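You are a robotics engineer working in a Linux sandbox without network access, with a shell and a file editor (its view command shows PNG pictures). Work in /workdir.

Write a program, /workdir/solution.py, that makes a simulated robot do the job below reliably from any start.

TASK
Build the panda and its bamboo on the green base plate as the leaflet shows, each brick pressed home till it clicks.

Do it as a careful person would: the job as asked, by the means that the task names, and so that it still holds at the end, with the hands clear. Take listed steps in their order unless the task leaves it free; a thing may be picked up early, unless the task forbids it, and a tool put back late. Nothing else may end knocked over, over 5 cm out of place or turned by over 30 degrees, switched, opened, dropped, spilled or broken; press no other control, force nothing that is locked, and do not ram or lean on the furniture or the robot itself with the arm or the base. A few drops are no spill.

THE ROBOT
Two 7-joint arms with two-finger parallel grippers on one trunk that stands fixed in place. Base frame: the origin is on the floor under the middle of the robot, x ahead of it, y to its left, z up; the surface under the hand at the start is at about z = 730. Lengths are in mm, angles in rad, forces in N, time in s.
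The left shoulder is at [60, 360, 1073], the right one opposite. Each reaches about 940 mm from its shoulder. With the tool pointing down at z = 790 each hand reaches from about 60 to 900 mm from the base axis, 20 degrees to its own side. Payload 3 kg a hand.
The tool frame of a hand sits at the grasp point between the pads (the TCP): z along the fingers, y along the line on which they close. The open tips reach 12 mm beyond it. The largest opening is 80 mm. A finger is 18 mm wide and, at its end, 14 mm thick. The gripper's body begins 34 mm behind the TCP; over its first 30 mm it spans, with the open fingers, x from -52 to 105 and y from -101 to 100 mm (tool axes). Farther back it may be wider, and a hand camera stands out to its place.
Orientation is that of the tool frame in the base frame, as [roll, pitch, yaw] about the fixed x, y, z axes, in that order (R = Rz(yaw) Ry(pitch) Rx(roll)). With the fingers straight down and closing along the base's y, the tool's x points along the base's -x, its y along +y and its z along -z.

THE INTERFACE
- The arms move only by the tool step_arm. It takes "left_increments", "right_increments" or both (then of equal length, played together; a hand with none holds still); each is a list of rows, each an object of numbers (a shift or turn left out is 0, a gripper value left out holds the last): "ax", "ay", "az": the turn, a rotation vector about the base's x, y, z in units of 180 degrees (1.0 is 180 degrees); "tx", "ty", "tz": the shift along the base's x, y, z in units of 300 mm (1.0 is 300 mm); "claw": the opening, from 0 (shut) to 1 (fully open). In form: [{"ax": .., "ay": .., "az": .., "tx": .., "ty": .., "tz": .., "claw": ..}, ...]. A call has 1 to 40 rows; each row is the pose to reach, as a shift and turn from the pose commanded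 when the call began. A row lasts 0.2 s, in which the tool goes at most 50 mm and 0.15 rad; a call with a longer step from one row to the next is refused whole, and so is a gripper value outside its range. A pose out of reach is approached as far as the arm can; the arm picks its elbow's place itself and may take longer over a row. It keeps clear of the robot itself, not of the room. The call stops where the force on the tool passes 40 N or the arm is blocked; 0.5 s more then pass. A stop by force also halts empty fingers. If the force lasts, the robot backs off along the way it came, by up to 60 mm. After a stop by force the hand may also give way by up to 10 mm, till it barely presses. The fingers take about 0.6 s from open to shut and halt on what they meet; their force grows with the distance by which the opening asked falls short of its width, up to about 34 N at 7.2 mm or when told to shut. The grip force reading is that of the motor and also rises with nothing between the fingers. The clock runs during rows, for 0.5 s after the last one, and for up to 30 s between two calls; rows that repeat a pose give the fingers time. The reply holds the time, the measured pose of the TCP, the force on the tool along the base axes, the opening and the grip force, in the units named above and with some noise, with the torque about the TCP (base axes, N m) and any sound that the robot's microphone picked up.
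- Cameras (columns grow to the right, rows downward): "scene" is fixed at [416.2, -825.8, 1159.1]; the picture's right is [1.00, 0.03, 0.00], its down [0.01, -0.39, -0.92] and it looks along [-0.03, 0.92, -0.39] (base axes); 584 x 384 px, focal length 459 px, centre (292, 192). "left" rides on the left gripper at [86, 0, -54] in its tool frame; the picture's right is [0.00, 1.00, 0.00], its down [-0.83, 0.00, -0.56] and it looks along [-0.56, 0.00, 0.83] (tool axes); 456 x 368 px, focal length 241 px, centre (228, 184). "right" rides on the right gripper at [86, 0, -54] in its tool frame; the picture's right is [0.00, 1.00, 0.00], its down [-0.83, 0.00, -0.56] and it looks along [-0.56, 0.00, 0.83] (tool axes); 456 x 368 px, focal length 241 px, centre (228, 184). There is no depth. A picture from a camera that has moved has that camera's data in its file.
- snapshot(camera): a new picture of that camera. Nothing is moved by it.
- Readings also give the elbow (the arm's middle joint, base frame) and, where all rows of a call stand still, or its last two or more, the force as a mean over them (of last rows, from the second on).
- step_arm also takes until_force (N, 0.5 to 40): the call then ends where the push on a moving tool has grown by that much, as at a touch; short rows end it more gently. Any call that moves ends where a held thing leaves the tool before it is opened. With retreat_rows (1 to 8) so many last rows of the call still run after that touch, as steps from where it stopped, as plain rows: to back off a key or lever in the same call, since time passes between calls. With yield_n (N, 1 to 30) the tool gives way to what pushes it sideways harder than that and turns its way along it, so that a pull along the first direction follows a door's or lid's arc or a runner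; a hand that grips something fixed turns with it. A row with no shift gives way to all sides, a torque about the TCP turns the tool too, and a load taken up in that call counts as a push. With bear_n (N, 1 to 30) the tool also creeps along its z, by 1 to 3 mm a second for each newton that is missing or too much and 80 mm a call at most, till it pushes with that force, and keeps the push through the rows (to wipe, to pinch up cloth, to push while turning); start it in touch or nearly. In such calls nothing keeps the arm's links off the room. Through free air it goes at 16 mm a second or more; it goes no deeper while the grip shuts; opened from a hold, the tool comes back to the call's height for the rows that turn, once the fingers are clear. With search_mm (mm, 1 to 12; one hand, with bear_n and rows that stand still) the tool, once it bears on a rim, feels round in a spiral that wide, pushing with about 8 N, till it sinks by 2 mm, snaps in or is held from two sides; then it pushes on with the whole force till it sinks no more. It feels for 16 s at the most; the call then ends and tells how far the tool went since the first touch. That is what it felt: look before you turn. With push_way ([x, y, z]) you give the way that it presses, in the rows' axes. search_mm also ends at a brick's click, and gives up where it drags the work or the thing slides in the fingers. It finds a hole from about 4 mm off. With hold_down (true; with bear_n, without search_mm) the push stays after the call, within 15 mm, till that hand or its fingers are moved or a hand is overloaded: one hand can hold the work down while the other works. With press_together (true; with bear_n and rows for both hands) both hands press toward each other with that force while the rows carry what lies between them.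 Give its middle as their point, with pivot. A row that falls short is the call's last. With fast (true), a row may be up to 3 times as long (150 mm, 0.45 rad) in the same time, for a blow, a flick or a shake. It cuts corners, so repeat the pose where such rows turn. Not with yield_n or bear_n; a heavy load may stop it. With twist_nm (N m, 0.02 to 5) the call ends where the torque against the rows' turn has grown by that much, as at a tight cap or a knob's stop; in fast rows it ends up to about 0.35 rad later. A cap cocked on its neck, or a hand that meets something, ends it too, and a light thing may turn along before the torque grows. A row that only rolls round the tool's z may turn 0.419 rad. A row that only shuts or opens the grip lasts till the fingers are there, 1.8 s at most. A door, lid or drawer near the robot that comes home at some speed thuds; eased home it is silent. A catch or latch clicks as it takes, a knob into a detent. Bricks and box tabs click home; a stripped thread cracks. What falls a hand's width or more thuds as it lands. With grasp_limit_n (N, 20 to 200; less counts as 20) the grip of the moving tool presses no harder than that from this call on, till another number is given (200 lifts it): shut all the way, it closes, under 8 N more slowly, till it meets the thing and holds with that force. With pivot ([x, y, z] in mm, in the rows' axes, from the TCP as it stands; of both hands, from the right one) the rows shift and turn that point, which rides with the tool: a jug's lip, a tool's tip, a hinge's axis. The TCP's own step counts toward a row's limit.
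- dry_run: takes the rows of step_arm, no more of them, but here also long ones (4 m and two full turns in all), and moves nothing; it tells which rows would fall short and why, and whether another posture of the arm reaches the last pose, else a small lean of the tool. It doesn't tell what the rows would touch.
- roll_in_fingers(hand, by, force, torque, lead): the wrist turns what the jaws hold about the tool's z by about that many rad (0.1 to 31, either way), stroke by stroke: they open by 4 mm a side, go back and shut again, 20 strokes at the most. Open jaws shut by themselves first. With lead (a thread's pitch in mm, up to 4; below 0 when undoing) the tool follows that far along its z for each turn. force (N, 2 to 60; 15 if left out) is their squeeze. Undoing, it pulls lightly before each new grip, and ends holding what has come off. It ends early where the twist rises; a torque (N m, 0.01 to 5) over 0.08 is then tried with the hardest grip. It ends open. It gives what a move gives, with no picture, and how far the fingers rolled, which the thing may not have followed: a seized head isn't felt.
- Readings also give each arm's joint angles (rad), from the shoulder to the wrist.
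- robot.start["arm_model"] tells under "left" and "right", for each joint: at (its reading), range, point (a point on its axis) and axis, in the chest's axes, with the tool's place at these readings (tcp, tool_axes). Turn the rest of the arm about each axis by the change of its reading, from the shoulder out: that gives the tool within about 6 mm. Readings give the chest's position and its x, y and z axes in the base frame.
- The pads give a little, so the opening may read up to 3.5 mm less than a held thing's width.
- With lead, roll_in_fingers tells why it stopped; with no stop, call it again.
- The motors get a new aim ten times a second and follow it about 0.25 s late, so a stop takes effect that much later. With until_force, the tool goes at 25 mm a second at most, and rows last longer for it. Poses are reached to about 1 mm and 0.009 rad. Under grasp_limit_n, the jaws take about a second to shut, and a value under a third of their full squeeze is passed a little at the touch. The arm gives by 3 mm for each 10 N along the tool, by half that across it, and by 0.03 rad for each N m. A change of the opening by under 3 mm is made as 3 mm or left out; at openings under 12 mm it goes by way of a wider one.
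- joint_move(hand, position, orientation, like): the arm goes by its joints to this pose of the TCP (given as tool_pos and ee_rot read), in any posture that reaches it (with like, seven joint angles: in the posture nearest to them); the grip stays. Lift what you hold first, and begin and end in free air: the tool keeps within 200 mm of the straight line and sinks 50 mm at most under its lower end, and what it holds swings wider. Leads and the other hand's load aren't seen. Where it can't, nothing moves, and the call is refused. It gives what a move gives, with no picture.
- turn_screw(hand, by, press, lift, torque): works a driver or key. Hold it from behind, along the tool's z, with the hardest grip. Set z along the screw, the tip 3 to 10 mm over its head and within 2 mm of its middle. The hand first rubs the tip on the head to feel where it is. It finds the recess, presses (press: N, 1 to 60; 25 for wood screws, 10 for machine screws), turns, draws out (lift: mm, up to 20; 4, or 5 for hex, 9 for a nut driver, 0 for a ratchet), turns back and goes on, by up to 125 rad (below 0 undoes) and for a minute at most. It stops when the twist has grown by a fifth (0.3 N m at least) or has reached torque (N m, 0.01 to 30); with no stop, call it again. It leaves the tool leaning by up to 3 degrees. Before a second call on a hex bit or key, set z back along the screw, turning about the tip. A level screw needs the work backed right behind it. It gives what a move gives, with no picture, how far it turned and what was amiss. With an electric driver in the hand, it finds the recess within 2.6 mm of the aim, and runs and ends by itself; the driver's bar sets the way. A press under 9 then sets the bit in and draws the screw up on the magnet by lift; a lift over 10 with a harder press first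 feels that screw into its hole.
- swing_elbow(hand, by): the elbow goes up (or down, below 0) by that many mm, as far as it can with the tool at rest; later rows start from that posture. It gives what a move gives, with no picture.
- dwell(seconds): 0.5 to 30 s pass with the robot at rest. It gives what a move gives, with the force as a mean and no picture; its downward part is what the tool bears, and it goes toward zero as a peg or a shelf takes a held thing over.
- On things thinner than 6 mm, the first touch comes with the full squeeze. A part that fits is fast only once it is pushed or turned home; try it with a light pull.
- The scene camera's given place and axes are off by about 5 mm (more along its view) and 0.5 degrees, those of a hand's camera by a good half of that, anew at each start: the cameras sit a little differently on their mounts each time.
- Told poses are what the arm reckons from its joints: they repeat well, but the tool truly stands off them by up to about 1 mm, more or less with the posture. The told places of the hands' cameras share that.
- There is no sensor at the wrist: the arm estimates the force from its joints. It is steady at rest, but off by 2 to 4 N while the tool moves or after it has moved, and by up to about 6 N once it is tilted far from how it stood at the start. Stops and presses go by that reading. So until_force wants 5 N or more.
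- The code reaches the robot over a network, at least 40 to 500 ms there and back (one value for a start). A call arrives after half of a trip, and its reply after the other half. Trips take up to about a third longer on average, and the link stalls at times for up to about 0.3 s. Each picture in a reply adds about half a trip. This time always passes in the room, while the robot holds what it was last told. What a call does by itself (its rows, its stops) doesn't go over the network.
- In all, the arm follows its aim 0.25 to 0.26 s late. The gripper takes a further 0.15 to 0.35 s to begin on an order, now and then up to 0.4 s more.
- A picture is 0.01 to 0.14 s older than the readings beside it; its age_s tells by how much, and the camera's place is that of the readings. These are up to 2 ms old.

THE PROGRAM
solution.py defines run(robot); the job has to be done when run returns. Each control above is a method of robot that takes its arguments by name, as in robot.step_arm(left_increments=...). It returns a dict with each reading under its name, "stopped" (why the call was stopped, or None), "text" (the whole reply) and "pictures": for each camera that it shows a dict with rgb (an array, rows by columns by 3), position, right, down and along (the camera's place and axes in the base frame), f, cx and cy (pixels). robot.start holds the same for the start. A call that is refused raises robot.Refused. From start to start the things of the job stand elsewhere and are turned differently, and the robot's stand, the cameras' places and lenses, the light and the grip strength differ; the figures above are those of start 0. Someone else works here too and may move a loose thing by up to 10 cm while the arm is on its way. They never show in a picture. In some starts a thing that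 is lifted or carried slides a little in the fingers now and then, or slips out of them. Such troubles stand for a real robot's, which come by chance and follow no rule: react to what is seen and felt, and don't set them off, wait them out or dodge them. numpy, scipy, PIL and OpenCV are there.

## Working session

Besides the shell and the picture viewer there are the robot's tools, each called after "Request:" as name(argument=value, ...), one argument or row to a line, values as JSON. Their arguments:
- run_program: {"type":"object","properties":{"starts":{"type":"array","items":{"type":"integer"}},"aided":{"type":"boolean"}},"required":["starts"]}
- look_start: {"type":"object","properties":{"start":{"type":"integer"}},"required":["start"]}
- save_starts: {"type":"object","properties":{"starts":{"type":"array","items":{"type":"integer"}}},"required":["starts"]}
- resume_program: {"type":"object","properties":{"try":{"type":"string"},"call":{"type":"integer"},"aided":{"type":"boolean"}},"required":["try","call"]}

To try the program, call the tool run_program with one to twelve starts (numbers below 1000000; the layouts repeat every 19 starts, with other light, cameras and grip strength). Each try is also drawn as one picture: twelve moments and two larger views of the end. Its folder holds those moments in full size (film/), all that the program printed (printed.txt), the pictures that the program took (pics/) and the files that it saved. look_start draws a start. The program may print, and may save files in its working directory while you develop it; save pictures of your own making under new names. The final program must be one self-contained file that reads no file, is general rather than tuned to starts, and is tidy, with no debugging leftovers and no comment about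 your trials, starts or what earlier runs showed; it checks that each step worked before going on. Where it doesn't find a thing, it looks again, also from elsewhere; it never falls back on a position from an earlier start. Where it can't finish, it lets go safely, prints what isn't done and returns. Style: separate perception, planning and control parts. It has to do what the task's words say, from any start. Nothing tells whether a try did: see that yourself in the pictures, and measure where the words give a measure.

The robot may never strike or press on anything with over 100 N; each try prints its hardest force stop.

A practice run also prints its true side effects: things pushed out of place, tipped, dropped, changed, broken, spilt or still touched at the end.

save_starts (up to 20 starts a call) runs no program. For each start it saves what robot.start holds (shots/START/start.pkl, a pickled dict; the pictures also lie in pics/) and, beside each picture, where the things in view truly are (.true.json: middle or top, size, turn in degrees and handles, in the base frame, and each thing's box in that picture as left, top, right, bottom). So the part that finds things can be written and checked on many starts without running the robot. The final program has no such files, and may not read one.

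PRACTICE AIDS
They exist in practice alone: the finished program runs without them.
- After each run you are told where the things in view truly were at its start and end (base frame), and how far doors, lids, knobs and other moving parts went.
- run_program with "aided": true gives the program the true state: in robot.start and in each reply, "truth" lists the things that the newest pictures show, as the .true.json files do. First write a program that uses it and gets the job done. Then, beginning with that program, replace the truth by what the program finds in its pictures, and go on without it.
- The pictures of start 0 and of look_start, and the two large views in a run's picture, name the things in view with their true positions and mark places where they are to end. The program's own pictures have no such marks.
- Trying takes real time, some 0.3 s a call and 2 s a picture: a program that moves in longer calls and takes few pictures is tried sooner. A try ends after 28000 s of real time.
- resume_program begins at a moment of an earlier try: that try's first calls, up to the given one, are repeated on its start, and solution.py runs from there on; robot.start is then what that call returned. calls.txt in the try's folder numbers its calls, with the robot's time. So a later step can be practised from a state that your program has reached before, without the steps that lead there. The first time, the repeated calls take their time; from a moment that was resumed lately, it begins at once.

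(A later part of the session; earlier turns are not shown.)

```bash
cd /workdir && cat src/a_model.py src/b_edges.py src/c_colour.py
```

```text
"""Builds the brick panda and its bamboo on the green base plate, as the leaflet shows.

Parts: the bricks and the leaflet's steps; perception (colour maps, edge models fitted to the hand
cameras' pictures); planning (grips, clearances, reach); control (arm moves, picking, pressing).
Lengths are in mm, angles in rad, forces in N; poses are 4 x 4 matrices in the base frame.
"""
from collections import Counter, namedtuple
from copy import copy
from functools import cached_property, lru_cache
from heapq import heappop, heappush
from itertools import chain, islice, product

import cv2
import numpy as np
from scipy.optimize import least_squares
from scipy.spatial.transform import Rotation

# ======================================================================================
# The bricks and the leaflet
# ======================================================================================

PITCH = 16.0
BRICK_HEIGHT = 19.2
PLATE_HEIGHT = 6.4
PLAY = 0.1                  # a brick's side stands this far inside its grid cell
STUD_RADIUS = 4.7
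BORE_RADIUS = 2.8
STUD_HEIGHT = 4.2

# A kind's own frame: origin in the middle of its underside, x along its length, z up.
Kind = namedtuple("Kind", "name colour length width height")
BASE_PLATE = Kind("green base plate", "green", 10, 6, PLATE_HEIGHT)
WHITE_PLATE = Kind("white 2x2 plate", "white", 2, 2, PLATE_HEIGHT)
WHITE_1X2 = Kind("white 1x2 brick", "white", 2, 1, BRICK_HEIGHT)
WHITE_2X2 = Kind("white 2x2 brick", "white", 2, 2, BRICK_HEIGHT)
WHITE_2X4 = Kind("white 2x4 brick", "white", 4, 2, BRICK_HEIGHT)
WHITE_2X6 = Kind("white 2x6 brick", "white", 6, 2, BRICK_HEIGHT)
BLACK_1X2 = Kind("black 1x2 brick", "black", 2, 1, BRICK_HEIGHT)
BLACK_2X2 = Kind("black 2x2 brick", "black", 2, 2, BRICK_HEIGHT)
BLACK_2X4 = Kind("black 2x4 brick", "black", 4, 2, BRICK_HEIGHT)
BLACK_2X6 = Kind("black 2x6 brick", "black", 6, 2, BRICK_HEIGHT)
GREEN_2X2 = Kind("green 2x2 brick", "green", 2, 2, BRICK_HEIGHT)
ORANGE_2X2 = Kind("orange 2x2 brick", "orange", 2, 2, BRICK_HEIGHT)

# A box with studs, square to the axes of the body that it belongs to.
Block = namedtuple("Block", "colour x y z columns rows height")


# A brick's place in the leaflet: its first stud from the plate's left and from its front, its layer,
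# and whether its length runs from front to back.
Seat = namedtuple("Seat", "step kind column row layer crosswise", defaults=[False])
LEAFLET = (
    Seat(2, WHITE_2X2, 2, 3, 0),
    Seat(3, BLACK_2X4, 0, 1, 0, True), Seat(3, BLACK_2X4, 4, 1, 0, True),
    Seat(4, WHITE_2X4, 1, 3, 1), Seat(4, WHITE_PLATE, 0, 1, 1), Seat(4, WHITE_PLATE, 4, 1, 1),
    Seat(5, BLACK_2X6, 0, 3, 2),
    Seat(6, WHITE_2X6, 0, 3, 3),
    Seat(7, WHITE_2X2, 2, 3, 4), Seat(7, BLACK_1X2, 1, 3, 4, True), Seat(7, BLACK_1X2, 4, 3, 4, True),
    Seat(8, WHITE_1X2, 0, 3, 4, True), Seat(8, WHITE_1X2, 5, 3, 4, True),
    Seat(9, WHITE_2X6, 0, 3, 5),
    Seat(10, BLACK_2X2, 0, 3, 6), Seat(10, BLACK_2X2, 4, 3, 6),
    Seat(11, GREEN_2X2, 8, 1, 0), Seat(11, ORANGE_2X2, 8, 1, 1), Seat(11, GREEN_2X2, 8, 1, 2),
)
BRICK_KINDS = sorted({seat.kind for seat in LEAFLET})


def own_block(kind):
    return Block(kind.colour, 0.0, 0.0, 0.0, kind.length, kind.width, kind.height)


def seat_block(seat):
    """The seated brick in the base plate's frame."""
    kind = seat.kind
    columns, rows = (kind.width, kind.length) if seat.crosswise else (kind.length, kind.width)
    return Block(kind.colour, (seat.column + (columns - BASE_PLATE.length) / 2) * PITCH,
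                 (seat.row + (rows - BASE_PLATE.width) / 2) * PITCH, PLATE_HEIGHT + seat.layer * BRICK_HEIGHT,
                 columns, rows, kind.height)


def seat_pose(seat):
    block = seat_block(seat)
    return flat_pose(block.x, block.y, block.z, np.pi / 2 * seat.crosswise)


def build_blocks(seats):
    return (own_block(BASE_PLATE), *map(seat_block, seats))


def half_size(kind):
    return np.array([kind.length, kind.width]) * PITCH / 2


def full_size(kind):
    """Length, width and height with the studs."""
    return np.r_[2 * half_size(kind), kind.height + STUD_HEIGHT]


def is_thin(kind):
    return kind.height == PLATE_HEIGHT


def symmetry(kind):
    return np.pi / 2 if kind.length == kind.width else np.pi


# ======================================================================================
# Geometry
# ======================================================================================

def turn(vector):
    return Rotation.from_rotvec(vector).as_matrix()


def turn_vector(matrix):
    return Rotation.from_matrix(matrix[:3, :3]).as_rotvec()


def pose(position=(0, 0, 0), rotation=None):
    matrix = np.eye(4)
    matrix[:3, 3] = position
    if rotation is not None:
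        matrix[:3, :3] = rotation
    return matrix


def flat_pose(x, y, z, yaw):
    return pose((x, y, z), turn((0, 0, yaw)))


def inverse(matrix):
    return pose(-matrix[:3, :3].T @ matrix[:3, 3], matrix[:3, :3].T)


def apply(matrix, points):
    return np.asarray(points, float) @ matrix[:3, :3].T + matrix[:3, 3]


def nudged(matrix, step):
    """The pose shifted by step[:3] and turned about its origin by step[3:], in the outer frame's axes."""
    return pose(matrix[:3, 3] + step[:3], turn(step[3:]) @ matrix[:3, :3])


def raised(matrix, height):
    return pose((0, 0, height)) @ matrix


def difference(matrix, reference):
    """The step that nudges reference into matrix."""
    return np.r_[matrix[:3, 3] - reference[:3, 3], turn_vector(matrix[:3, :3] @ reference[:3, :3].T)]


def is_near(matrix, reference):
    step = difference(matrix, reference)
    return np.linalg.norm(step[:3]) < 6 and np.linalg.norm(step[3:]) < 0.1


def yaw_of(matrix):
    return np.arctan2(matrix[1, 0], matrix[0, 0])


def tilt_of(matrix):
    return np.arccos(np.clip(matrix[2, 2], -1, 1))


def wrapped(angle, period=2 * np.pi):
    return (angle + period / 2) % period - period / 2


def unit(vector):
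    return vector / np.linalg.norm(vector)


def swing_between(start, end):
    """The shortest turn, as a vector, that takes one direction into the other."""
    axis = np.cross(start, end)
    return axis * np.arctan2(np.linalg.norm(axis), np.dot(start, end)) / max(np.linalg.norm(axis), 1e-9)


def box_corners(low, high):
    return np.array(list(product(*zip(low, high))), float)


def box_surface(low, high, spacing):
    axes = [np.linspace(a, b, int(np.ceil((b - a) / spacing)) + 1) for a, b in zip(low, high)]
    grid = np.stack(np.meshgrid(*axes), -1).reshape(-1, 3)
    return grid[((grid == low) | (grid == high)).any(1)]


@lru_cache(maxsize=None)
def brick_surface(kind):
    """Points all over a brick, in its own frame."""
    half = half_size(kind)
    studs = half - PITCH / 2 + STUD_RADIUS
    return np.r_[box_surface((*-half, 0), (*half, kind.height), 8),
                 box_surface((*-studs, kind.height), (*studs, kind.height + STUD_HEIGHT), 8)]


# ======================================================================================
# Perception: pictures and edge models
# ======================================================================================

BLACK_INSET = 0.22          # in a picture, the light round a black brick eats this far into it


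class View:
    """A picture with the poses of its hand and its camera (x right, y down, z along the view)."""

    def __init__(self, picture, tool, mount):
        self.rgb = np.asarray(picture["rgb"])[..., :3]
        self.tool, self.camera = tool, tool @ mount
        self.focal = picture["f"]
        self.centre = np.array([picture["cx"], picture["cy"]]) - 0.5
        self.hidden = np.zeros(self.rgb.shape[:2], np.uint8)
        self.smooth = cv2.GaussianBlur(self.rgb.astype(np.float32), (0, 0), 0.6)
        self.slope_x = cv2.Scharr(self.smooth, cv2.CV_32F, 1, 0, scale=1 / 32)
        self.slope_y = cv2.Scharr(self.smooth, cv2.CV_32F, 0, 1, scale=1 / 32)
        self.grain = max(0.4, float(np.percentile(np.linalg.norm(self.slope_x, axis=2), 40)))

    @property
    def eye(self):
        return self.camera[:3, 3]

    def project(self, points):
        local = (points - self.eye) @ self.camera[:3, :3]
        return local[..., :2] / np.maximum(local[..., 2:], 1.0) * self.focal + self.centre

    def on_level(self, pixels, z):
        """Where the rays through these pixels meet the level z."""
        flat = (np.asarray(pixels, float) - self.centre) / self.focal
        rays = np.concatenate([flat, np.ones(flat.shape[:-1] + (1,))], -1) @ self.camera[:3, :3].T
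        return self.eye + rays * (z - self.eye[2]) / np.minimum(rays[..., 2:], -1e-3)

    def outline(self, corners, grow=0):
        """Mask of the convex body with these corners."""
        mask = np.zeros_like(self.hidden)
        hull = cv2.convexHull(np.round(self.project(corners) * 16).astype(np.int32))
        cv2.fillConvexPoly(mask, hull, 1, shift=4)
        return cv2.dilate(mask, np.ones((2 * grow + 1,) * 2, np.uint8)) if grow else mask

    def shows(self, pixels, hidden=None, margin=3):
        rows, columns = self.hidden.shape
        x, y = np.round(pixels).astype(int).T
        inside = (x >= margin) & (x < columns - margin) & (y >= margin) & (y < rows - margin)
        mask = self.hidden if hidden is None else hidden
        return inside & (mask[y.clip(0, rows - 1), x.clip(0, columns - 1)] == 0)

    def sample(self, image, pixels):
        return cv2.remap(image, pixels.astype(np.float32), None, cv2.INTER_CUBIC, borderMode=cv2.BORDER_REPLICATE)

    def edge_profiles(self, pixels, normals, offsets, glint):
        """The strength of the edge along each normal at the offsets, and of what runs across it.

        With glint (pixels), a thin bright line counts as one edge at its middle, not as two beside it.
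        """
        taps = pixels[:, None] + normals[:, None] * offsets[None, :, None]
        slope_x, slope_y = self.sample(self.slope_x, taps), self.sample(self.slope_y, taps)
        nx, ny = normals[:, 0, None, None], normals[:, 1, None, None]
        slope = slope_x * nx + slope_y * ny
        bend = np.gradient(slope, offsets[1] - offsets[0], axis=1) * np.float32(glint)[:, None, None]
        return np.sqrt((slope ** 2 + bend ** 2).sum(2)), np.linalg.norm(slope_y * nx - slope_x * ny, axis=2)

    @cached_property
    def edge_field(self):
        """Thinned edges as vectors of twice their normal's angle, so that both polarities count alike."""
        xx, yy = (self.slope_x ** 2).sum(2), (self.slope_y ** 2).sum(2)
        xy = 2 * (self.slope_x * self.slope_y).sum(2)
        power = np.hypot(xx - yy, xy) + 1e-6
        angle = 0.5 * np.arctan2(xy, xx - yy)
        normal = np.dstack([np.cos(angle), np.sin(angle)])
        grid = np.dstack(np.meshgrid(np.arange(xx.shape[1]), np.arange(xx.shape[0])))
        ridge = (power >= self.sample(power, grid + normal)) & (power >= self.sample(power, grid - normal))
        weight = ridge / (power + (5 * self.grain) ** 2)
        return 2.2 * cv2.GaussianBlur(np.dstack([(xx - yy) * weight, xy * weight]).astype(np.float32), (0, 0), 0.9)


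class EdgeModel:
    """Points along the edges of a body of blocks, with their tangents."""

    def __init__(self, blocks, spacing=1.5):
        self.blocks = blocks
        half = np.array([(b.columns * PITCH / 2, b.rows * PITCH / 2, 0) for b in blocks])
        middle = np.array([(b.x, b.y, b.z) for b in blocks])
        inset = np.array([[BLACK_INSET * (b.colour == "black")] for b in blocks]) + (PLAY, PLAY, 0)
        self.low = middle - half + inset
        self.high = middle + half - inset + [(0, 0, b.height) for b in blocks]
        studs = np.array([(b.x + (i - (b.columns - 1) / 2) * PITCH, b.y + (j - (b.rows - 1) / 2) * PITCH, b.z + b.height)
                          for b in blocks for i in range(b.columns) for j in range(b.rows)])
        self.studs = studs[self._block_at(studs + (0, 0, 1)) < 0]
        parts = [*self._box_edges(spacing), *self._stud_edges(spacing)]
        self.points = np.concatenate([p[0] for p in parts])
        self.tangents = np.concatenate([np.broadcast_to(p[1], p[0].shape) for p in parts])
        self.group = np.concatenate([np.full(len(p[0]), p[2]) for p in parts])
        self.owner = np.concatenate([np.broadcast_to(p[3], len(p[0])) for p in parts])
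        self.weight = np.where(self.group == self.BOX, 1.0, 0.5)
        self.glint = np.where(self.group == self.BOX, 1.1, 0.0)

    BOX, RIM, BORE, FOOT = range(4)

    def _block_at(self, points):
        inside = ((points[:, None] > self.low) & (points[:, None] < self.high)).all(2)
        return np.where(inside.any(1), inside.argmax(1), -1)

    def _box_edges(self, spacing):
        """All box edges but for the seams between flush blocks of one colour."""
        colours = np.array([b.colour for b in self.blocks] + [""])
        for index, (low, high) in enumerate(zip(self.low, self.high)):
            for axis, sides in product(range(3), product((0, 1), repeat=2)):
                length = high[axis] - low[axis]
                count = max(2, round((length - 2) / spacing))
                points = np.zeros((count, 3))
                points[:, axis] = low[axis] + 1 + (length - 2) * (np.arange(count) + 0.5) / count
                outward = []
                for other, side in zip([a for a in range(3) if a != axis], sides):
                    points[:, other] = (low, high)[side][other]
                    outward.append(np.eye(3)[other] * (2 * side - 1))
                first, second, diagonal = (colours[self._block_at(points + a * outward[0] + b * outward[1])]
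                                           for a, b in ((1, -1), (-1, 1), (1, 1)))
                own = colours[index]
                seam = ((first == own) & (second == "") | (second == own) & (first == "")) & (diagonal == "")
                buried = (first != "") & (second != "")
                yield points[~seam & ~buried], np.eye(3)[axis], self.BOX, index

    def _stud_edges(self, spacing):
        owners = self._block_at(self.studs - (0, 0, 1))
        for radius, z, group in ((STUD_RADIUS, STUD_HEIGHT, self.RIM), (BORE_RADIUS, STUD_HEIGHT, self.BORE),
                                 (STUD_RADIUS, 0.0, self.FOOT)):
            count = 2 * max(3, round(np.pi * radius / spacing / 1.3))
            angle = 2 * np.pi * (np.arange(count) + 0.5) / count
            ring = np.stack([radius * np.cos(angle), radius * np.sin(angle), np.full(count, z)], 1)
            tangent = np.stack([-np.sin(angle), np.cos(angle), np.zeros(count)], 1)
            yield ((self.studs[:, None] + ring).reshape(-1, 3), np.tile(tangent, (len(self.studs), 1)),
                   group, np.repeat(owners, count))

    def unobstructed(self, eye):
        """Which points the body itself leaves open to an eye at this place of its own frame."""
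        rays = eye - self.points
        rays = np.where(np.abs(rays) < 1e-6, 1e-6, rays)
        near = (self.low + 0.03 - self.points[:, None]) / rays[:, None]
        far = (self.high - 0.03 - self.points[:, None]) / rays[:, None]
< truncated lines 340-358 >
...0, STUD_HEIGHT))]

    def seen(self, view, placed, hidden=None):
        """Indices of the points that the view shows of the body at this pose."""
        index = np.flatnonzero(self.unobstructed(apply(inverse(placed), view.eye)))
        points = apply(placed, self.points[index])
        ahead = (points - view.eye) @ view.camera[:3, 2] > 15
        return index[ahead & view.shows(view.project(points), hidden)]

    def image_edges(self, view, placed, index):
        """Base-frame places, pixels and image normals of some of the points."""
        points = apply(placed, self.points[index])
        pixels = view.project(points)
        way = view.project(points + 0.1 * self.tangents[index] @ placed[:3, :3].T) - pixels
        way /= np.maximum(np.linalg.norm(way, axis=1, keepdims=True), 1e-9)
        return points, pixels, np.stack([-way[:, 1], way[:, 0]], 1)


@lru_cache(maxsize=None)
def edge_model(blocks, spacing=1.5):
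    return EdgeModel(blocks, spacing)


def nearest_edges(view, pixels, normals, glint, reach):
    """For each pixel the offset along its normal to the likeliest edge, and how distinct that is (0 to 1)."""
    step = 0.5
    count = int(np.ceil((reach * 2 + 1) / step))
    offsets = np.arange(-count, count + 1) * step
    along, across = view.edge_profiles(pixels, normals, offsets, glint)
    before, peak, after = along[:, :-2], along[:, 1:-1], along[:, 2:]
    is_peak = (peak >= before) & (peak > after)
    place = offsets[1:-1] + step * 0.5 * (before - after) / np.minimum(before - 2 * peak + after, -1e-6)
    place = np.where(is_peak, place, 0.0)
    distinct = peak ** 2 / (peak ** 2 + 4 * across[:, 1:-1] ** 2 + (4 * view.grain) ** 2) * is_peak
    best = (distinct * peak ** 0.3 * np.exp(-0.5 * (place / reach) ** 2)).argmax(1)
    rows = np.arange(len(pixels))
    return place[rows, best], distinct[rows, best]


Fit = namedtuple("Fit", "pose support information count")


def fit_pose(model, views, guess, spread, reaches=(2.5, 1.8, 1.2, 0.9, 0.7, 0.7), prior=None, hidden=None):
    """Draws the model's edges onto those of the views.

    spread holds the standard deviations of the pose about prior (the guess, if left out), or is its
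    information matrix. The fit's support is the share of the model's points that found an edge.
    """
    prior = guess if prior is None else prior
    spread = np.asarray(spread, float)
    firmness = spread if spread.ndim == 2 else np.diag(spread ** -2.0)
    placed, support, information, count = guess, 0.0, firmness, 0
    for round_, reach in enumerate(reaches):
        if round_ % 3 == 0:
            shown = [(view, model.seen(view, placed, hidden)) for view in views]
            shown = [(view, index) for view, index in shown if len(index)]
            count = sum(len(index) for _, index in shown)
            if count < 12:
                return Fit(guess, 0.0, firmness, count)
        slopes, offsets, weights = [], [], []
        for view, index in shown:
            points, pixels, normals = model.image_edges(view, placed, index)
            offset, distinct = nearest_edges(view, pixels, normals, model.glint[index], reach)
            depth = (points - view.eye) @ view.camera[:3, 2]
            inward = -(normals * (pixels - view.centre)).sum(1) / view.focal
            pull = np.c_[normals, inward] @ view.camera[:3, :3].T * (view.focal / depth)[:, None]
            slopes.append(np.c_[pull, np.cross(points - placed[:3, 3], pull)])
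            offsets.append(offset)
            weights.append(distinct * model.weight[index])
        slopes, offsets, weights = map(np.concatenate, (slopes, offsets, weights))
        away = difference(placed, prior)
        step = np.zeros(6)
        for _ in range(4):
            miss = offsets - slopes @ step
            weight = weights / (1 + (miss / (0.6 * reach)) ** 2) ** 2
            information = slopes.T @ (slopes * weight[:, None]) + firmness
            step = np.linalg.solve(information, slopes.T @ (weight * offsets) - firmness @ away)
        placed = nudged(placed, step)
        support = float((weights * np.exp(-0.5 * ((offsets - slopes @ step) / 0.7) ** 2)).sum()
                        / sum(model.weight[index].sum() for _, index in shown))
    return Fit(placed, support, information, count)


def doubled(normals, weights):
    """Normals as the edge field holds them, with weights that add up to 1."""
    x, y = normals.T
    return np.stack([x * x - y * y, 2 * x * y], 1) * (weights / weights.sum())[:, None]


def best_match(view, model, placed, sweeps, pivot, hidden=None):
    """Of the poses round placed, the one whose edges lie best on the view's.

    Each sweep holds a step (shift and turn about the pivot) and how many of them to go to either side.
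    """
    index = model.seen(view, placed, hidden)
    if len(index) < 12:
        return placed
    index = index[::1 + len(index) // 400]
    points, _, normals = model.image_edges(view, placed, index)
    counts = np.array(list(product(*(range(-count, count + 1) for _, count in sweeps))))
    steps = counts @ np.array([step for step, _ in sweeps])
    moved = (points - pivot) @ turn(steps[:, 3:]).transpose(0, 2, 1) + pivot + steps[:, None, :3]
    field = cv2.remap(cv2.GaussianBlur(view.edge_field, (0, 0), 0.9), view.project(moved).astype(np.float32), None,
                      cv2.INTER_LINEAR)
    step = steps[(field * doubled(normals, model.weight[index])).sum((1, 2)).argmax()]
    return nudged(pose(pivot), step) @ pose(-pivot) @ placed


def match_scores(view, model, placed, radius, region=None, hidden=None):
    """How well the body's picture matches the view at each shift of up to radius pixels.

    With a region (a map of the body's colour), its outline also has to enclose that colour.
    """
    index = model.seen(view, placed, hidden)
    if len(index) < 12:
        return np.zeros((2 * radius + 1,) * 2)
    _, pixels, normals = model.image_edges(view, placed, index)
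    low = np.floor(pixels.min(0)).astype(int) - 5
    size = np.ceil(pixels.max(0)).astype(int) + 6 - low
    template = np.zeros((size[1], size[0], 2), np.float32)
    np.add.at(template, tuple((np.round(pixels).astype(int) - low).T[::-1]), doubled(normals, model.weight[index]))
    scores = cv2.matchTemplate(window(view.edge_field, low - radius, size + 2 * radius), template, cv2.TM_CCORR)
    if region is not None:
        inside, ring = inside_and_ring(window(view.outline(apply(placed, model.corners())), low, size))
        template = (inside / max(inside.sum(), 1) - ring / max(ring.sum(), 1)).astype(np.float32)
        scores = scores + cv2.matchTemplate(window(region, low - radius, size + 2 * radius), template, cv2.TM_CCORR)
    return scores


def window(image, low, size):
    """A cut of the image, filled up with zeros beyond its border."""
    shift = np.float32([[1, 0, -low[0]], [0, 1, -low[1]]])
    return cv2.warpAffine(image, shift, (int(size[0]), int(size[1])), flags=cv2.INTER_NEAREST)


def disc(radius):
    return cv2.getStructuringElement(cv2.MORPH_ELLIPSE, (2 * radius + 1,) * 2)


def inside_and_ring(outline):
    """The inner part of a mask, and a band a little outside it."""
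    return cv2.erode(outline, disc(1)) > 0, cv2.dilate(outline, disc(4)) > cv2.dilate(outline, disc(1))


def slide_to_match(view, model, placed, radius, region=None, hidden=None, anchor=None):
    """The best score within radius pixels, and the pose slid there at its own height."""
    scores = match_scores(view, model, placed, radius, region, hidden)
    row, column = np.unravel_index(scores.argmax(), scores.shape)
    anchor = apply(placed, (0, 0, model.high[0, 2])) if anchor is None else anchor
    there = view.on_level(view.project(anchor) + (column - radius, row - radius), anchor[2])
    return float(scores[row, column]), nudged(placed, np.r_[there - anchor, 0, 0, 0])


# ======================================================================================
# Perception: colours, and finding loose bricks
# ======================================================================================

def ramp(values, zero, one):
    return np.clip((values - zero) / (one - zero), 0, 1).astype(np.float32)


def tints(rgb):
    """Warmth (red over blue), greenness and brightness of each pixel, as logarithms."""
    red, green, blue = cv2.split(np.log(cv2.GaussianBlur(rgb.astype(np.float32), (0, 0), 0.8) + 4))
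    return red - blue, green - (red + blue) / 2, green


def mat_tint(views, near=None):
    """Warmth and greenness of the mat in these views: the bluest of the large, even patches."""
    warmth, greenness = (np.concatenate([tints(v.rgb)[i][v.hidden == 0] for v in views]) for i in (0, 1))
    plain = np.abs(greenness) < 0.2
    counts, bins = np.histogram(warmth[plain], 150, (-1.5, 1.5))
    counts = np.convolve(counts, [1, 2, 3, 2, 1], "same") / 3
    middles = bins[:-1] + 0.01
    if near is None:
        first = middles[np.argmax(counts > 0.35 * counts.max())]
        counts = counts * (middles < first + 0.15)
    else:
        counts = counts * (np.abs(middles - near[0]) < 0.12)
        if counts.max() < 0.05 * len(warmth):
            return near
    mat = plain & (np.abs(warmth - middles[counts.argmax()]) < 0.05)
    return float(np.median(warmth[mat])), float(np.median(greenness[mat]))


def colour_maps(view, reference):
    """How much each pixel looks like mat, wood or a brick's colour. The mat's tint takes the camera's cast out."""
    warmth, greenness, brightness = tints(view.rgb)
    reference = mat_tint([view], reference)
    warmth, greenness = warmth - reference[0], greenness - reference[1]
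    shown = view.hidden == 0
    mat = (np.abs(warmth) < 0.17) & (np.abs(greenness) < 0.07) & shown
    wood = (warmth > 0.58) & (warmth < 1.2) & (greenness > -0.05) & (greenness < 0.2) & shown
    ground = mat | wood
    if not ground.any():
        ground = shown
    ground = ground & (brightness > np.median(brightness[ground]) - 0.9)
    for _ in range(2):
        small = cv2.resize(np.dstack([brightness * ground, ground]).astype(np.float32), None, fx=0.25, fy=0.25,
                           interpolation=cv2.INTER_AREA)
        small = cv2.GaussianBlur(small, (0, 0), 5) + 0.01 * cv2.GaussianBlur(small, (0, 0), 25) + 1e-5 * small.mean((0, 1))
        light = brightness - cv2.resize(small[..., 0] / small[..., 1], brightness.shape[::-1])
        ground = ground & (light > -0.45)
    green = ramp(greenness - 0.25 * np.maximum(warmth - 0.5, 0), 0.1, 0.2)
    orange = ramp(warmth, 1.1, 1.35) * ramp(light, -1.2, -0.8)
    grey = ramp(warmth, 0.12, 0.22) * ramp(warmth, 0.62, 0.5) * ramp(greenness, -0.14, -0.08)
    white = np.maximum(grey * ramp(light, -0.45, -0.1), ramp(light, 0.2, 0.35) * ramp(warmth, 0.62, 0.5))
    black = np.maximum(grey * ramp(light, 0.0, -0.25), ramp(light, -0.5, -0.8))
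    maps = {"mat": mat & ground, "wood": wood & ground, "green": green, "orange": orange,
            "white": white * (1 - green), "black": black * (1 - green) * (1 - orange)}
    return {name: np.float32(values * shown) for name, values in maps.items()}


def colour_at(view, maps, colour, point):
    """How much of a colour the view shows round a point."""
    return float(window(maps[colour], np.round(view.project(point)) - 10, (21, 21)).mean())


Sighting = namedtuple("Sighting", "kind pose quality")


def loose_model(kind):
    return edge_model((own_block(kind),), 2.5 if kind is BASE_PLATE else 1.5)


def outline_quality(view, maps, kind, placed):
    """How well the kind's outline at this pose parts its colour from the surroundings, and how much of those is bare."""
    outline = view.outline(apply(placed, loose_model(kind).corners()))
    inside, ring = inside_and_ring(outline)
    inside, ring = inside & (view.hidden == 0), ring & (view.hidden == 0)
    if inside.sum() < 10 or ring.sum() < 10:
        return 0.0, 0.0
    colour = maps[kind.colour]
    return colour[inside].mean() - colour[ring].mean(), (maps["mat"] + maps["wood"])[ring].mean()


def judge(view, maps, kind, guess, spread):
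    """Fits a kind near a guess. The quality adds up edges and outline; a true brick gets over 1."""
    fit = fit_pose(loose_model(kind), [view], guess, spread, reaches=(1.8, 1.3, 1.0, 0.8))
    return Sighting(kind, fit.pose, fit.support + outline_quality(view, maps, kind, fit.pose)[0])


def explain_patch(view, maps, patch, kinds, level):
    """The sightings of all kinds that could lie in a patch of their colour, the likeliest first."""
    rows, columns = np.nonzero(patch)
    middle = np.array([columns.min() + columns.max(), rows.min() + rows.max()]) / 2
    extent = max(np.ptp(rows), np.ptp(columns)) / 2
    region = maps[kinds[0].colour] * cv2.dilate(patch, np.ones((7, 7), np.uint8))
    sightings = []
    for kind in kinds:
        model = loose_model(kind)
        x, y, _ = view.on_level(middle, level + kind.height * 0.6)
        area = view.outline(apply(flat_pose(x, y, level, 0), model.corners())).sum()
        if not 0.5 < len(rows) / max(area, 1) < 9:
            continue
        radius = int(np.clip(extent - 0.4 * np.sqrt(area), 4, 60))
        step = min(0.2, 0.45 / kind.length)
        matches = [slide_to_match(view, model, flat_pose(x, y, level, yaw), radius, region)
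                   for yaw in np.arange(0, symmetry(kind), step)]
        _, guess = max(matches, key=lambda match: match[0])
        sightings.append(judge(view, maps, kind, guess, [3, 3, 3, 0.05, 0.05, 0.1]))
    return sorted(sightings, key=lambda s: -s.quality)


def find_bricks(view, maps, kinds, level, wanted=lambda place: True):
    """All upright bricks of these kinds in a view: for each, its sightings as the kinds that it may be."""
    found = []
    for colour in sorted({kind.colour for kind in kinds}):
        alike = [kind for kind in kinds if kind.colour == colour]
        mask = cv2.morphologyEx(np.uint8(maps[colour] > 0.4), cv2.MORPH_CLOSE, np.ones((2, 2), np.uint8))
        for _ in range(3):
            mask = cv2.morphologyEx(mask, cv2.MORPH_OPEN, np.ones((4, 4), np.uint8))
            count, labels, _, middles = cv2.connectedComponentsWithStats(mask)
            for label in range(1, count):
                patch = np.uint8(labels == label)
                ring = inside_and_ring(patch)[1] & (view.hidden == 0)
                bare = (maps["mat"] + maps["wood"])[ring].sum() / max(ring.sum(), 1)
                sightings = []
                if bare > 0.3 and wanted(view.on_level(middles[label], level + 10)):
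                    sightings = explain_patch(view, maps, patch, alike, level)
                if not sightings or sightings[0].quality < 0.9:
                    mask[patch > 0] = 0
                    continue
                corners = apply(sightings[0].pose, loose_model(sightings[0].kind).corners())
                mask[view.outline(corners, grow=2) > 0] = 0
                if view.shows(view.project(corners), margin=2).all():
                    found.append(sightings)
    return found
```

```bash
cd /workdir && cat src/d_table.py src/e_locate.py
```

```text
# ======================================================================================
# Perception: the table, and the cameras' mounts
# ======================================================================================

TABLE_LEVEL = 730.0
MAT_THICKNESS = 6.0
LOW_THING_HEIGHT = 45.0
LEAFLET_SLOPE = np.tan(np.radians(60))


class TableMap:
    """The mat's outline and the heights of whatever else stands on the table, carved from the views."""

    CELL = 3.0
    ORIGIN = np.array([100.0, -850.0])
    SHAPE = (340, 570)

    def __init__(self, looks, mat_level):
        self.mat_level, self.table_level = mat_level, mat_level - MAT_THICKNESS
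        self.places = self.ORIGIN + self.CELL * np.dstack(np.mgrid[:self.SHAPE[0], :self.SHAPE[1]])
        self._widened = {}
        self._find_mat(looks)
        self._carve(looks)

    def _read(self, view, image, level):
        pixels = view.project(np.dstack([self.places, np.full(self.SHAPE, level)]))
        return cv2.remap(image, pixels.astype(np.float32), None, cv2.INTER_LINEAR)

    def _find_mat(self, looks):
        mat = sum(self._read(view, maps["mat"], self.mat_level) for view, maps in looks)
        wood = sum(self._read(view, maps["wood"], self.mat_level) for view, maps in looks)
        mask = cv2.morphologyEx(np.uint8(mat > wood + 0.3), cv2.MORPH_OPEN, np.ones((7, 7), np.uint8))
        _, labels, stats, _ = cv2.connectedComponentsWithStats(mask, connectivity=4)
        points = self.places[labels == 1 + stats[1:, cv2.CC_STAT_AREA].argmax()]
        middle, size, degrees = cv2.minAreaRect(points.astype(np.float32))
        self.mat_pose = flat_pose(*middle, self.mat_level, np.radians(degrees))
        self.mat_half = np.array(size) / 2 + self.CELL / 2

    def within_mat(self, points):
        """How far inside the mat's edge the points lie; below 0 outside."""
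        points = np.asarray(points, float)
        local = (points[..., :2] - self.mat_pose[:2, 3]) @ self.mat_pose[:2, :2]
        return (self.mat_half - np.abs(local)).min(-1)

    def ground(self, points, margin=0.0):
        return np.where(self.within_mat(points) > -margin, self.mat_level, self.table_level)

    def _carve(self, looks):
        """A place is free from the height at which some camera sees bare table through it."""
        bare = []
        for view, maps in looks:
            pixels = np.dstack(np.meshgrid(np.arange(view.rgb.shape[1]), np.arange(view.rgb.shape[0])))
            on_mat = self.within_mat(view.on_level(pixels, self.mat_level)) > -8
            mask = np.uint8(maps["wood"] + maps["mat"] * on_mat + maps.get("brick", 0) > 0.5)
            mask = cv2.morphologyEx(mask, cv2.MORPH_CLOSE, np.ones((4, 4), np.uint8))
            bare.append(np.float32(cv2.morphologyEx(mask, cv2.MORPH_OPEN, np.ones((7, 7), np.uint8))))
        height = np.full(self.SHAPE, 300.0)
        for level in np.r_[240:80:-20, 80:-1:-8]:
            free = sum(self._read(view, mask, self.table_level + level) for (view, _), mask in zip(looks, bare)) > 0.5
            height[free] = level
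        _, labels, stats, _ = cv2.connectedComponentsWithStats(np.uint8(height == 0))
        top = np.zeros(self.SHAPE, np.uint8)
        cv2.fillConvexPoly(top, cv2.convexHull(cv2.findNonZero(np.uint8(labels == 1 + stats[1:, cv2.CC_STAT_AREA].argmax()))), 1)
        self.top = top > 0
        behind = np.maximum.accumulate(self.top, axis=0)
        on_mat = self.within_mat(self.places) > 4
        height[~behind | on_mat | ~np.maximum.accumulate(on_mat.any(1))[:, None]] = 0
        # What the views can't bound is taken to rise no more steeply than the leaflet on its stand.
        depth = cv2.distanceTransform(np.uint8(height > 0), cv2.DIST_L2, 5) * self.CELL
        self.height = np.minimum(height, np.maximum(LOW_THING_HEIGHT, LEAFLET_SLOPE * depth + 8))

    def clear(self, points):
        """Takes back what was held to be a thing beside the mat, where a brick with these corners is."""
        middle = points[:, :2].mean(0)
        self.height[np.linalg.norm(self.places - middle, axis=2) < np.linalg.norm(points[:, :2] - middle, axis=1).max() + 12] = 0
        self._widened.clear()

    def resting_poses(self, kind, placed):
        """The ways in which an upright brick may lie here: flat on the mat or table, or aslant over the mat's edge."""
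        (x, y, _), yaw = placed[:3, 3], yaw_of(placed)
        corners = self.within_mat(apply(flat_pose(x, y, 0, yaw), box_corners((*-half_size(kind), 0), (*half_size(kind), 0))))
        middle = self.within_mat((x, y))
        poses = []
        if middle > -8:
            poses.append(flat_pose(x, y, self.mat_level, yaw))
        if corners.max() < 8:
            poses.append(flat_pose(x, y, self.table_level, yaw))
        if middle < 8 and corners.max() > -5:
            inward = np.array([self.within_mat((x + 1, y)) - middle, self.within_mat((x, y + 1)) - middle, 0])
            slope = MAT_THICKNESS / max(-corners.min(), 16)
            level = self.table_level + slope * (middle - corners.min())
            poses.append(nudged(flat_pose(x, y, level, yaw), np.r_[0, 0, 0, slope * np.cross(inward, (0, 0, 1))]))
        return poses

    def tops(self, points, margin):
        """The level of the highest thing beside the mat that comes within the margin of each point."""
        cells = round(margin / self.CELL)
        if cells not in self._widened:
            self._widened[cells] = cv2.dilate(self.height, disc(cells))
        index = np.round((points[:, :2] - self.ORIGIN) / self.CELL).astype(int).clip(0, np.array(self.SHAPE) - 1)
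        return self.table_level + self._widened[cells][tuple(index.T)]


def solve_mount(shots, mount, level):
    """The camera's true pose on the hand, and the base plate's pose, from fits of the plate in several views.

    The plate lies flat at the level that the hand has felt. The third result tells how badly the views agree.
    """
    slack = np.diag([0.3, 0.3, 0.3, 0.0015, 0.0015, 0.001]) ** 2
    seen = [(view.tool, inverse(view.camera) @ fit.pose,
             np.linalg.cholesky(np.linalg.inv(np.linalg.inv(fit.information) + slack)).T) for view, fit in shots]

    def unpack(values):
        return mount @ nudged(np.eye(4), values[:6]), flat_pose(values[6], values[7], level, values[8])

    def misses(values):
        trial, plate = unpack(values)
        rows = [weight @ difference(tool @ trial @ local, plate) for tool, local, weight in seen]
        return np.concatenate(rows + [values[:6] / [4, 4, 8, 0.008, 0.008, 0.008]])
    first = shots[0][1].pose
    solution = least_squares(misses, np.r_[np.zeros(6), first[:2, 3], yaw_of(first)], loss="soft_l1", x_scale="jac")
    return *unpack(solution.x), solution.cost
# ======================================================================================
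# Perception: close looks at a loose brick, a held brick and the build
# ======================================================================================

X, Y, Z, ABOUT_X, ABOUT_Y, ABOUT_Z = np.eye(6)


def middle_of(kind, placed):
    return apply(placed, (0, 0, kind.height / 2))


def is_aslant(placed):
    return tilt_of(placed) > 0.04


def settle_loose(views, table, kind, guess, search=False):
    """The kind's best fit to the views among its resting poses near the guess."""
    model, fits = loose_model(kind), []
    for rest in table.resting_poses(kind, guess):
        start = rest
        if search:
            start = best_match(views[0], model, rest, [(X, 8), (Y, 8), (0.03 * ABOUT_Z, 5)], middle_of(kind, rest))
        aslant = is_aslant(rest)
        spread = [4, 4, 2, 0.06, 0.06, 0.1] if aslant else [4, 4, 0.3, 0.002, 0.002, 0.1]
        fit = fit_pose(model, views, start, spread)
        fits.append(fit._replace(support=fit.support - 0.03 * aslant))
    return max(fits, key=lambda fit: fit.support)


def identify_loose(view, table, brick):
    """The likeliest kind and pose of a brick in a close view of the place where it was sighted."""
    sightings = []
    for kind, sighting in brick.sightings.items():
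        fit = settle_loose([view], table, kind, sighting.pose, search=True)
        sightings.append(Sighting(kind, fit.pose, fit.support))
    return max(sightings, key=lambda sighting: sighting.quality)


def locate_held(view, kind, held):
    """The fit of the brick between the fingers. It may slide and turn in the plane of the pads; a thin plate also cocks.

    One picture hardly tells its distance, so it counts as only sunk or risen unless another pose fits clearly better.
    """
    model, expected = loose_model(kind), view.tool @ held
    axes = np.kron(np.eye(2), flat_pose(0, 0, 0, yaw_of(view.tool))[:3, :3])
    nothing = np.zeros_like(view.hidden)

    def fit_from(guess, sideways, pitch):
        spread = np.array([sideways, 0.5, 2, 0.05 if is_thin(kind) else 0.006, pitch, 0.006])
        return fit_pose(model, [view], guess, axes @ np.diag(spread ** -2.0) @ axes.T, hidden=nothing)

    middle = middle_of(kind, expected)
    ray = unit(middle - view.eye)
    sweeps = [(np.r_[1.5 * ray, 0, 0, 0], 6), (np.r_[0.6 * np.cross(ray, view.tool[:3, 1]), 0, 0, 0], 16),
              (axes @ ABOUT_Y * 0.05, 6)]
    turned = fit_from(best_match(view, model, expected, sweeps, middle, nothing), 2, 0.05)
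    shifted = fit_from(nudged(expected, np.r_[middle_of(kind, turned.pose) - middle, 0, 0, 0]), 2, 0.001)
    sunk = fit_from(best_match(view, model, expected, [(0.5 * Z, 20)], middle, nothing), 0.35, 0.001)
    still = fit_from(expected, 0.35, 0.001)
    return max((still, 0.0), (sunk, 0.02), (shifted, 0.08), (turned, 0.12), key=lambda pair: pair[0].support - pair[1])[0]


def edge_support(view, model, placed, chosen, hidden=None):
    """The share of the chosen points in sight that lie on an edge, and their number."""
    index = model.seen(view, placed, hidden)
    index = index[chosen[index]]
    if not len(index):
        return 0.0, 0
    offset, distinct = nearest_edges(view, *model.image_edges(view, placed, index)[1:], model.glint[index], 1.0)
    return float((distinct * np.exp(-0.5 * offset ** 2)).mean()), len(index)


def is_on_grid(view, model, placed, hidden=None):
    """A plate's studs also fit a whole pitch to the side. Tells whether its outline fits best at this pose."""
    outlines = [edge_support(view, model, placed @ pose(PITCH * np.array(shift)), model.group == model.BOX, hidden)[0]
                for shift in ((0, 0, 0), (1, 0, 0), (-1, 0, 0), (0, 1, 0), (0, -1, 0))]
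    return outlines[0] > max(outlines[1:]) - 0.05


def locate_plate(view, plate):
    """The fit of the bare base plate in a view whose camera is only roughly known, or None."""
    model, spread = edge_model(build_blocks(())), [8, 8, 8, 0.03, 0.03, 0.03]
    fit = fit_pose(model, [view], slide_to_match(view, model, plate, 20)[1], spread)
    fit = fit_pose(model, [view], fit.pose, spread)
    return fit if fit.support > 0.5 and is_on_grid(view, model, fit.pose) else None


def locate_build(view, seats, plate, hidden=None):
    """The fit of the base plate with the bricks on it, or None where it isn't within some mm of that pose."""
    model = edge_model(build_blocks(seats))
    guess = best_match(view, model, plate, [(X, 5), (Y, 5), (0.0125 * ABOUT_Z, 4)], plate[:3, 3], hidden)
    fit = fit_pose(model, [view], guess, [3, 3, 1, 0.002, 0.002, 0.03], hidden=hidden)
    return fit if fit.support > 0.42 and is_on_grid(view, model, fit.pose, hidden) else None


def search_build(view, seats, plate, hidden=None):
    """The fit of the build anywhere in the view, or None."""
    model = edge_model(build_blocks(seats))
    matches = [slide_to_match(view, model, plate @ flat_pose(0, 0, 0, yaw), 130, hidden=hidden)
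               for yaw in np.arange(-1.5, 1.5, 0.05)]
    guesses = [slide_to_match(view, model, guess, 25, hidden=hidden)[1] for _, guess in sorted(matches, key=lambda m: -m[0])[:6]]
    return max(filter(None, (locate_build(view, seats, guess, hidden) for guess in guesses)),
               key=lambda fit: fit.support, default=None)


def hangs(view, seats, resting, carried, pivot, hidden):
    """Whether the build has come along with the hand, perhaps sagging about the pivot, rather than stayed at rest."""
    model = edge_model(build_blocks(seats))
    sweeps = [(X, 1), (Y, 1), (Z, 1), (0.02 * ABOUT_X, 4), (0.02 * ABOUT_Y, 4)]
    lifted = fit_pose(model, [view], best_match(view, model, carried, sweeps, pivot, hidden), [1, 1, 1, 0.02, 0.02, 0.01], hidden=hidden)
    stayed = locate_build(view, seats, resting, hidden)
    rise = apply(lifted.pose @ inverse(resting), pivot)[2] - pivot[2]
    return rise > 4 and (stayed is None or lifted.support > stayed.support)


# ======================================================================================
# Perception: a brick that lies anyhow
# ======================================================================================

@lru_cache(maxsize=None)
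def attitudes(kind, most_tilt):
    """Rotations that cover the ways in which a brick may lie."""
    step, rotations = np.pi / 8, []
    for tilt in np.arange(0, most_tilt + 0.01, step):
        count = max(1, round(symmetry(kind) / step * np.sin(tilt)))
        yaws = np.arange(0, 2 * np.pi if np.sin(tilt) > 0.1 else symmetry(kind), min(0.26, 0.8 / kind.length))
        for way, yaw in product(np.arange(count) * symmetry(kind) / count, yaws):
            rotations.append(Rotation.from_euler("zxz", (way, tilt, yaw)).as_matrix())
    return rotations


def locate_stray(looks, kind, place, most_tilt, could_lie):
    """The likeliest sighting of a brick near a place, from close views, or None. could_lie tells which poses can be."""
    model, (view, maps), views = loose_model(kind), looks[0], [view for view, _ in looks]
    size = full_size(kind)
    radius = int((0.2 * size[0] + 14) * view.focal / np.linalg.norm(place - view.eye))
    matches = [slide_to_match(view, model, pose(place, rotation) @ pose((0, 0, -size[2] / 2)), radius, maps[kind.colour], anchor=place)
               for rotation in attitudes(kind, most_tilt)]
    sightings = []
    for _, guess in sorted(matches, key=lambda match: -match[0])[:40]:
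        middle = middle_of(kind, guess)
        guess = best_match(views[1], model, guess, [(np.r_[1.5 * unit(middle - view.eye), 0, 0, 0], 12)], middle)
        fit = fit_pose(model, views, guess, [5, 5, 5, 0.2, 0.2, 0.2], reaches=(4, 3, 2.5, 1.8, 1.5, 1.2, 0.9, 0.7, 0.7))
        if could_lie(kind, fit.pose):
            outline = np.mean([outline_quality(*look, kind, fit.pose)[0] for look in looks])
            sightings.append(((fit.support - 0.2) * fit.count * (0.5 + outline), Sighting(kind, fit.pose, fit.support + outline / 2)))
    return max(sightings, key=lambda pair: pair[0], default=(0, None))[1]


# ======================================================================================
# Perception: what is known of the scene
# ======================================================================================

class LooseBrick:
    """A brick on the table, with a sighting for each kind that it may be. A tumbled one doesn't stand flat on the table."""

    def __init__(self, sightings, tumbled=False):
        self.sightings = {s.kind: s for s in sightings}
        self.kind, self.pose, self.quality = max(sightings, key=lambda s: s.quality)
        self.tumbled = tumbled

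    def corners(self):
        return apply(self.pose, loose_model(self.kind).corners())

    def overlaps(self, other):
        return any((np.abs(apply(inverse(a.pose), b.pose[:3, 3])[:2]) < half_size(a.kind) + 4).all()
                   for a, b in ((self, other), (other, self)))


class Scene:
    """The table, the loose bricks, and the base plate with the bricks seated so far."""

    def __init__(self):
        self.level = TABLE_LEVEL + MAT_THICKNESS
        self.table = None
        self.plate = None
        self.seats = ()
        self.loose = []

    def find_plate(self, looks):
        found = [sightings[0] for view, maps in looks for sightings in find_bricks(view, maps, [BASE_PLATE], self.level)]
        best = max(found, key=lambda sighting: sighting.quality, default=None)
        if best is None or best.quality < 1.0:
            return False
        self.set_plate(best.pose)
        return True

    def set_plate(self, placed):
        self.plate = flat_pose(*placed[:2, 3], self.level, yaw_of(placed))

    def needed(self):
        return Counter(seat.kind for seat in LEAFLET[len(self.seats):])

    def stock(self):
        return Counter(brick.kind for brick in self.loose)

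    def build_outline(self, view, colour=None):
        """Mask of the build, or of its parts of one colour."""
        model, mask = edge_model(build_blocks(self.seats)), np.zeros_like(view.hidden)
        for index, block in enumerate(model.blocks):
            if colour in (None, block.colour):
                mask |= view.outline(apply(self.plate, model.corners(index)), grow=2)
        return mask

    def take_stock(self, looks):
        """Finds the upright bricks in these views of the table."""
        sighted = []
        for view, maps in looks:
            build = self.build_outline(view)
            maps["brick"] = np.float32(build)
            outside = {name: values * (1 - build) for name, values in maps.items()}
            for sightings in find_bricks(view, outside, BRICK_KINDS, self.level - 1, lambda at: self.table.within_mat(at) > -150):
                best = sightings[0]
                if best.quality > 1.05:
                    sighted.append(LooseBrick([s for s in sightings if s.quality > best.quality - 0.35
                                               or s.kind.length == best.kind.length]))
                    maps["brick"] += view.outline(sighted[-1].corners(), grow=3) * (best.quality > 1.15)
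        bricks = []
        for brick in sorted(sighted, key=lambda brick: -brick.quality):
            if not any(brick.overlaps(other) for other in bricks):
                bricks.append(brick)
        views = [view for view, _ in looks]
        self.loose = [LooseBrick([Sighting(s.kind, fit.pose, s.quality + fit.support) for s in brick.sightings.values()
                                  for fit in [settle_loose(views, self.table, s.kind, s.pose)]]) for brick in bricks]

    def forget_gone(self, looks):
        """Drops from the stock the bricks in whose places these views show bare table."""
        def is_gone(brick):
            bare = []
            for view, maps in looks:
                if view.shows(view.project(brick.corners())).all():
                    bare.append((maps["mat"] + maps["wood"])[cv2.erode(view.outline(brick.corners()), disc(1)) > 0].mean())
            return bool(bare) and min(bare) > 0.5
        self.loose = [brick for brick in self.loose if not is_gone(brick)]

    def stray_places(self, looks, kind, near, reach):
        """Places within reach where the views show the kind's colour though no known brick is there, the likeliest first."""
        model = edge_model(build_blocks(self.seats))
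        flat = self.table.places[::2, ::2].reshape(-1, 2)
        flat = flat[(np.linalg.norm(flat - near[:2], axis=1) < reach) & (self.table.within_mat(flat) > -130)]
        by_build = (np.abs((flat - self.plate[:2, 3]) @ self.plate[:2, :2]) < half_size(BASE_PLATE) + 30).all(1)
        highest = np.where(by_build, model.high[:, 2].max() + 30, 6 + full_size(kind)[0] / 2)
        points = np.concatenate([np.c_[flat, np.full(len(flat), self.level + z)][z <= highest] for z in range(4, 180, 6)])
        evidence, witnesses = np.zeros(len(points)), np.zeros(len(points))
        for view, maps in looks:
            known = self.build_outline(view, kind.colour) | view.hidden
            for brick in self.loose:
                known |= view.outline(brick.corners(), grow=2)
            unexplained = cv2.morphologyEx(maps[kind.colour] * (1 - known), cv2.MORPH_OPEN, disc(2))
            pixels = view.project(points)
            shown = view.shows(pixels, known)
            evidence[shown] += cv2.GaussianBlur(unexplained, (0, 0), 2)[tuple(np.round(pixels[shown]).astype(int).T[::-1])]
            witnesses += shown
        score = evidence / (witnesses + 0.5)
        score *= np.where(self.table.tops(points, 6) > self.table.table_level, 0.6, 1)
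        places, size = [], full_size(kind)[0]
        while len(points) and score.max() > 0.3 and len(places) < 12:
            apart = np.linalg.norm(points - points[score.argmax()], axis=1)
            place = points[(apart < size) & (score > 0.8 * score.max())].mean(0)
            places.append((np.linalg.norm(place[:2] - near[:2]) / 1500 - score.max(), place))
            score[np.linalg.norm(points[:, :2] - place[:2], axis=1) < 0.6 * size + 20] = 0
            score[apart < 12] = 0
        return [place for _, place in sorted(places, key=lambda pair: pair[0])]

    def perches(self, kind):
        """Places spread over the build at which a brick could have come to rest."""
        places = []
        for stud in apply(self.plate, edge_model(build_blocks(self.seats)).studs) + (0, 0, STUD_HEIGHT + full_size(kind)[2] / 2):
            if all(np.linalg.norm((stud - place) * (1, 1, 2)) > 2 * PITCH - 1 for place in places):
                places.append(stud)
        return places
```

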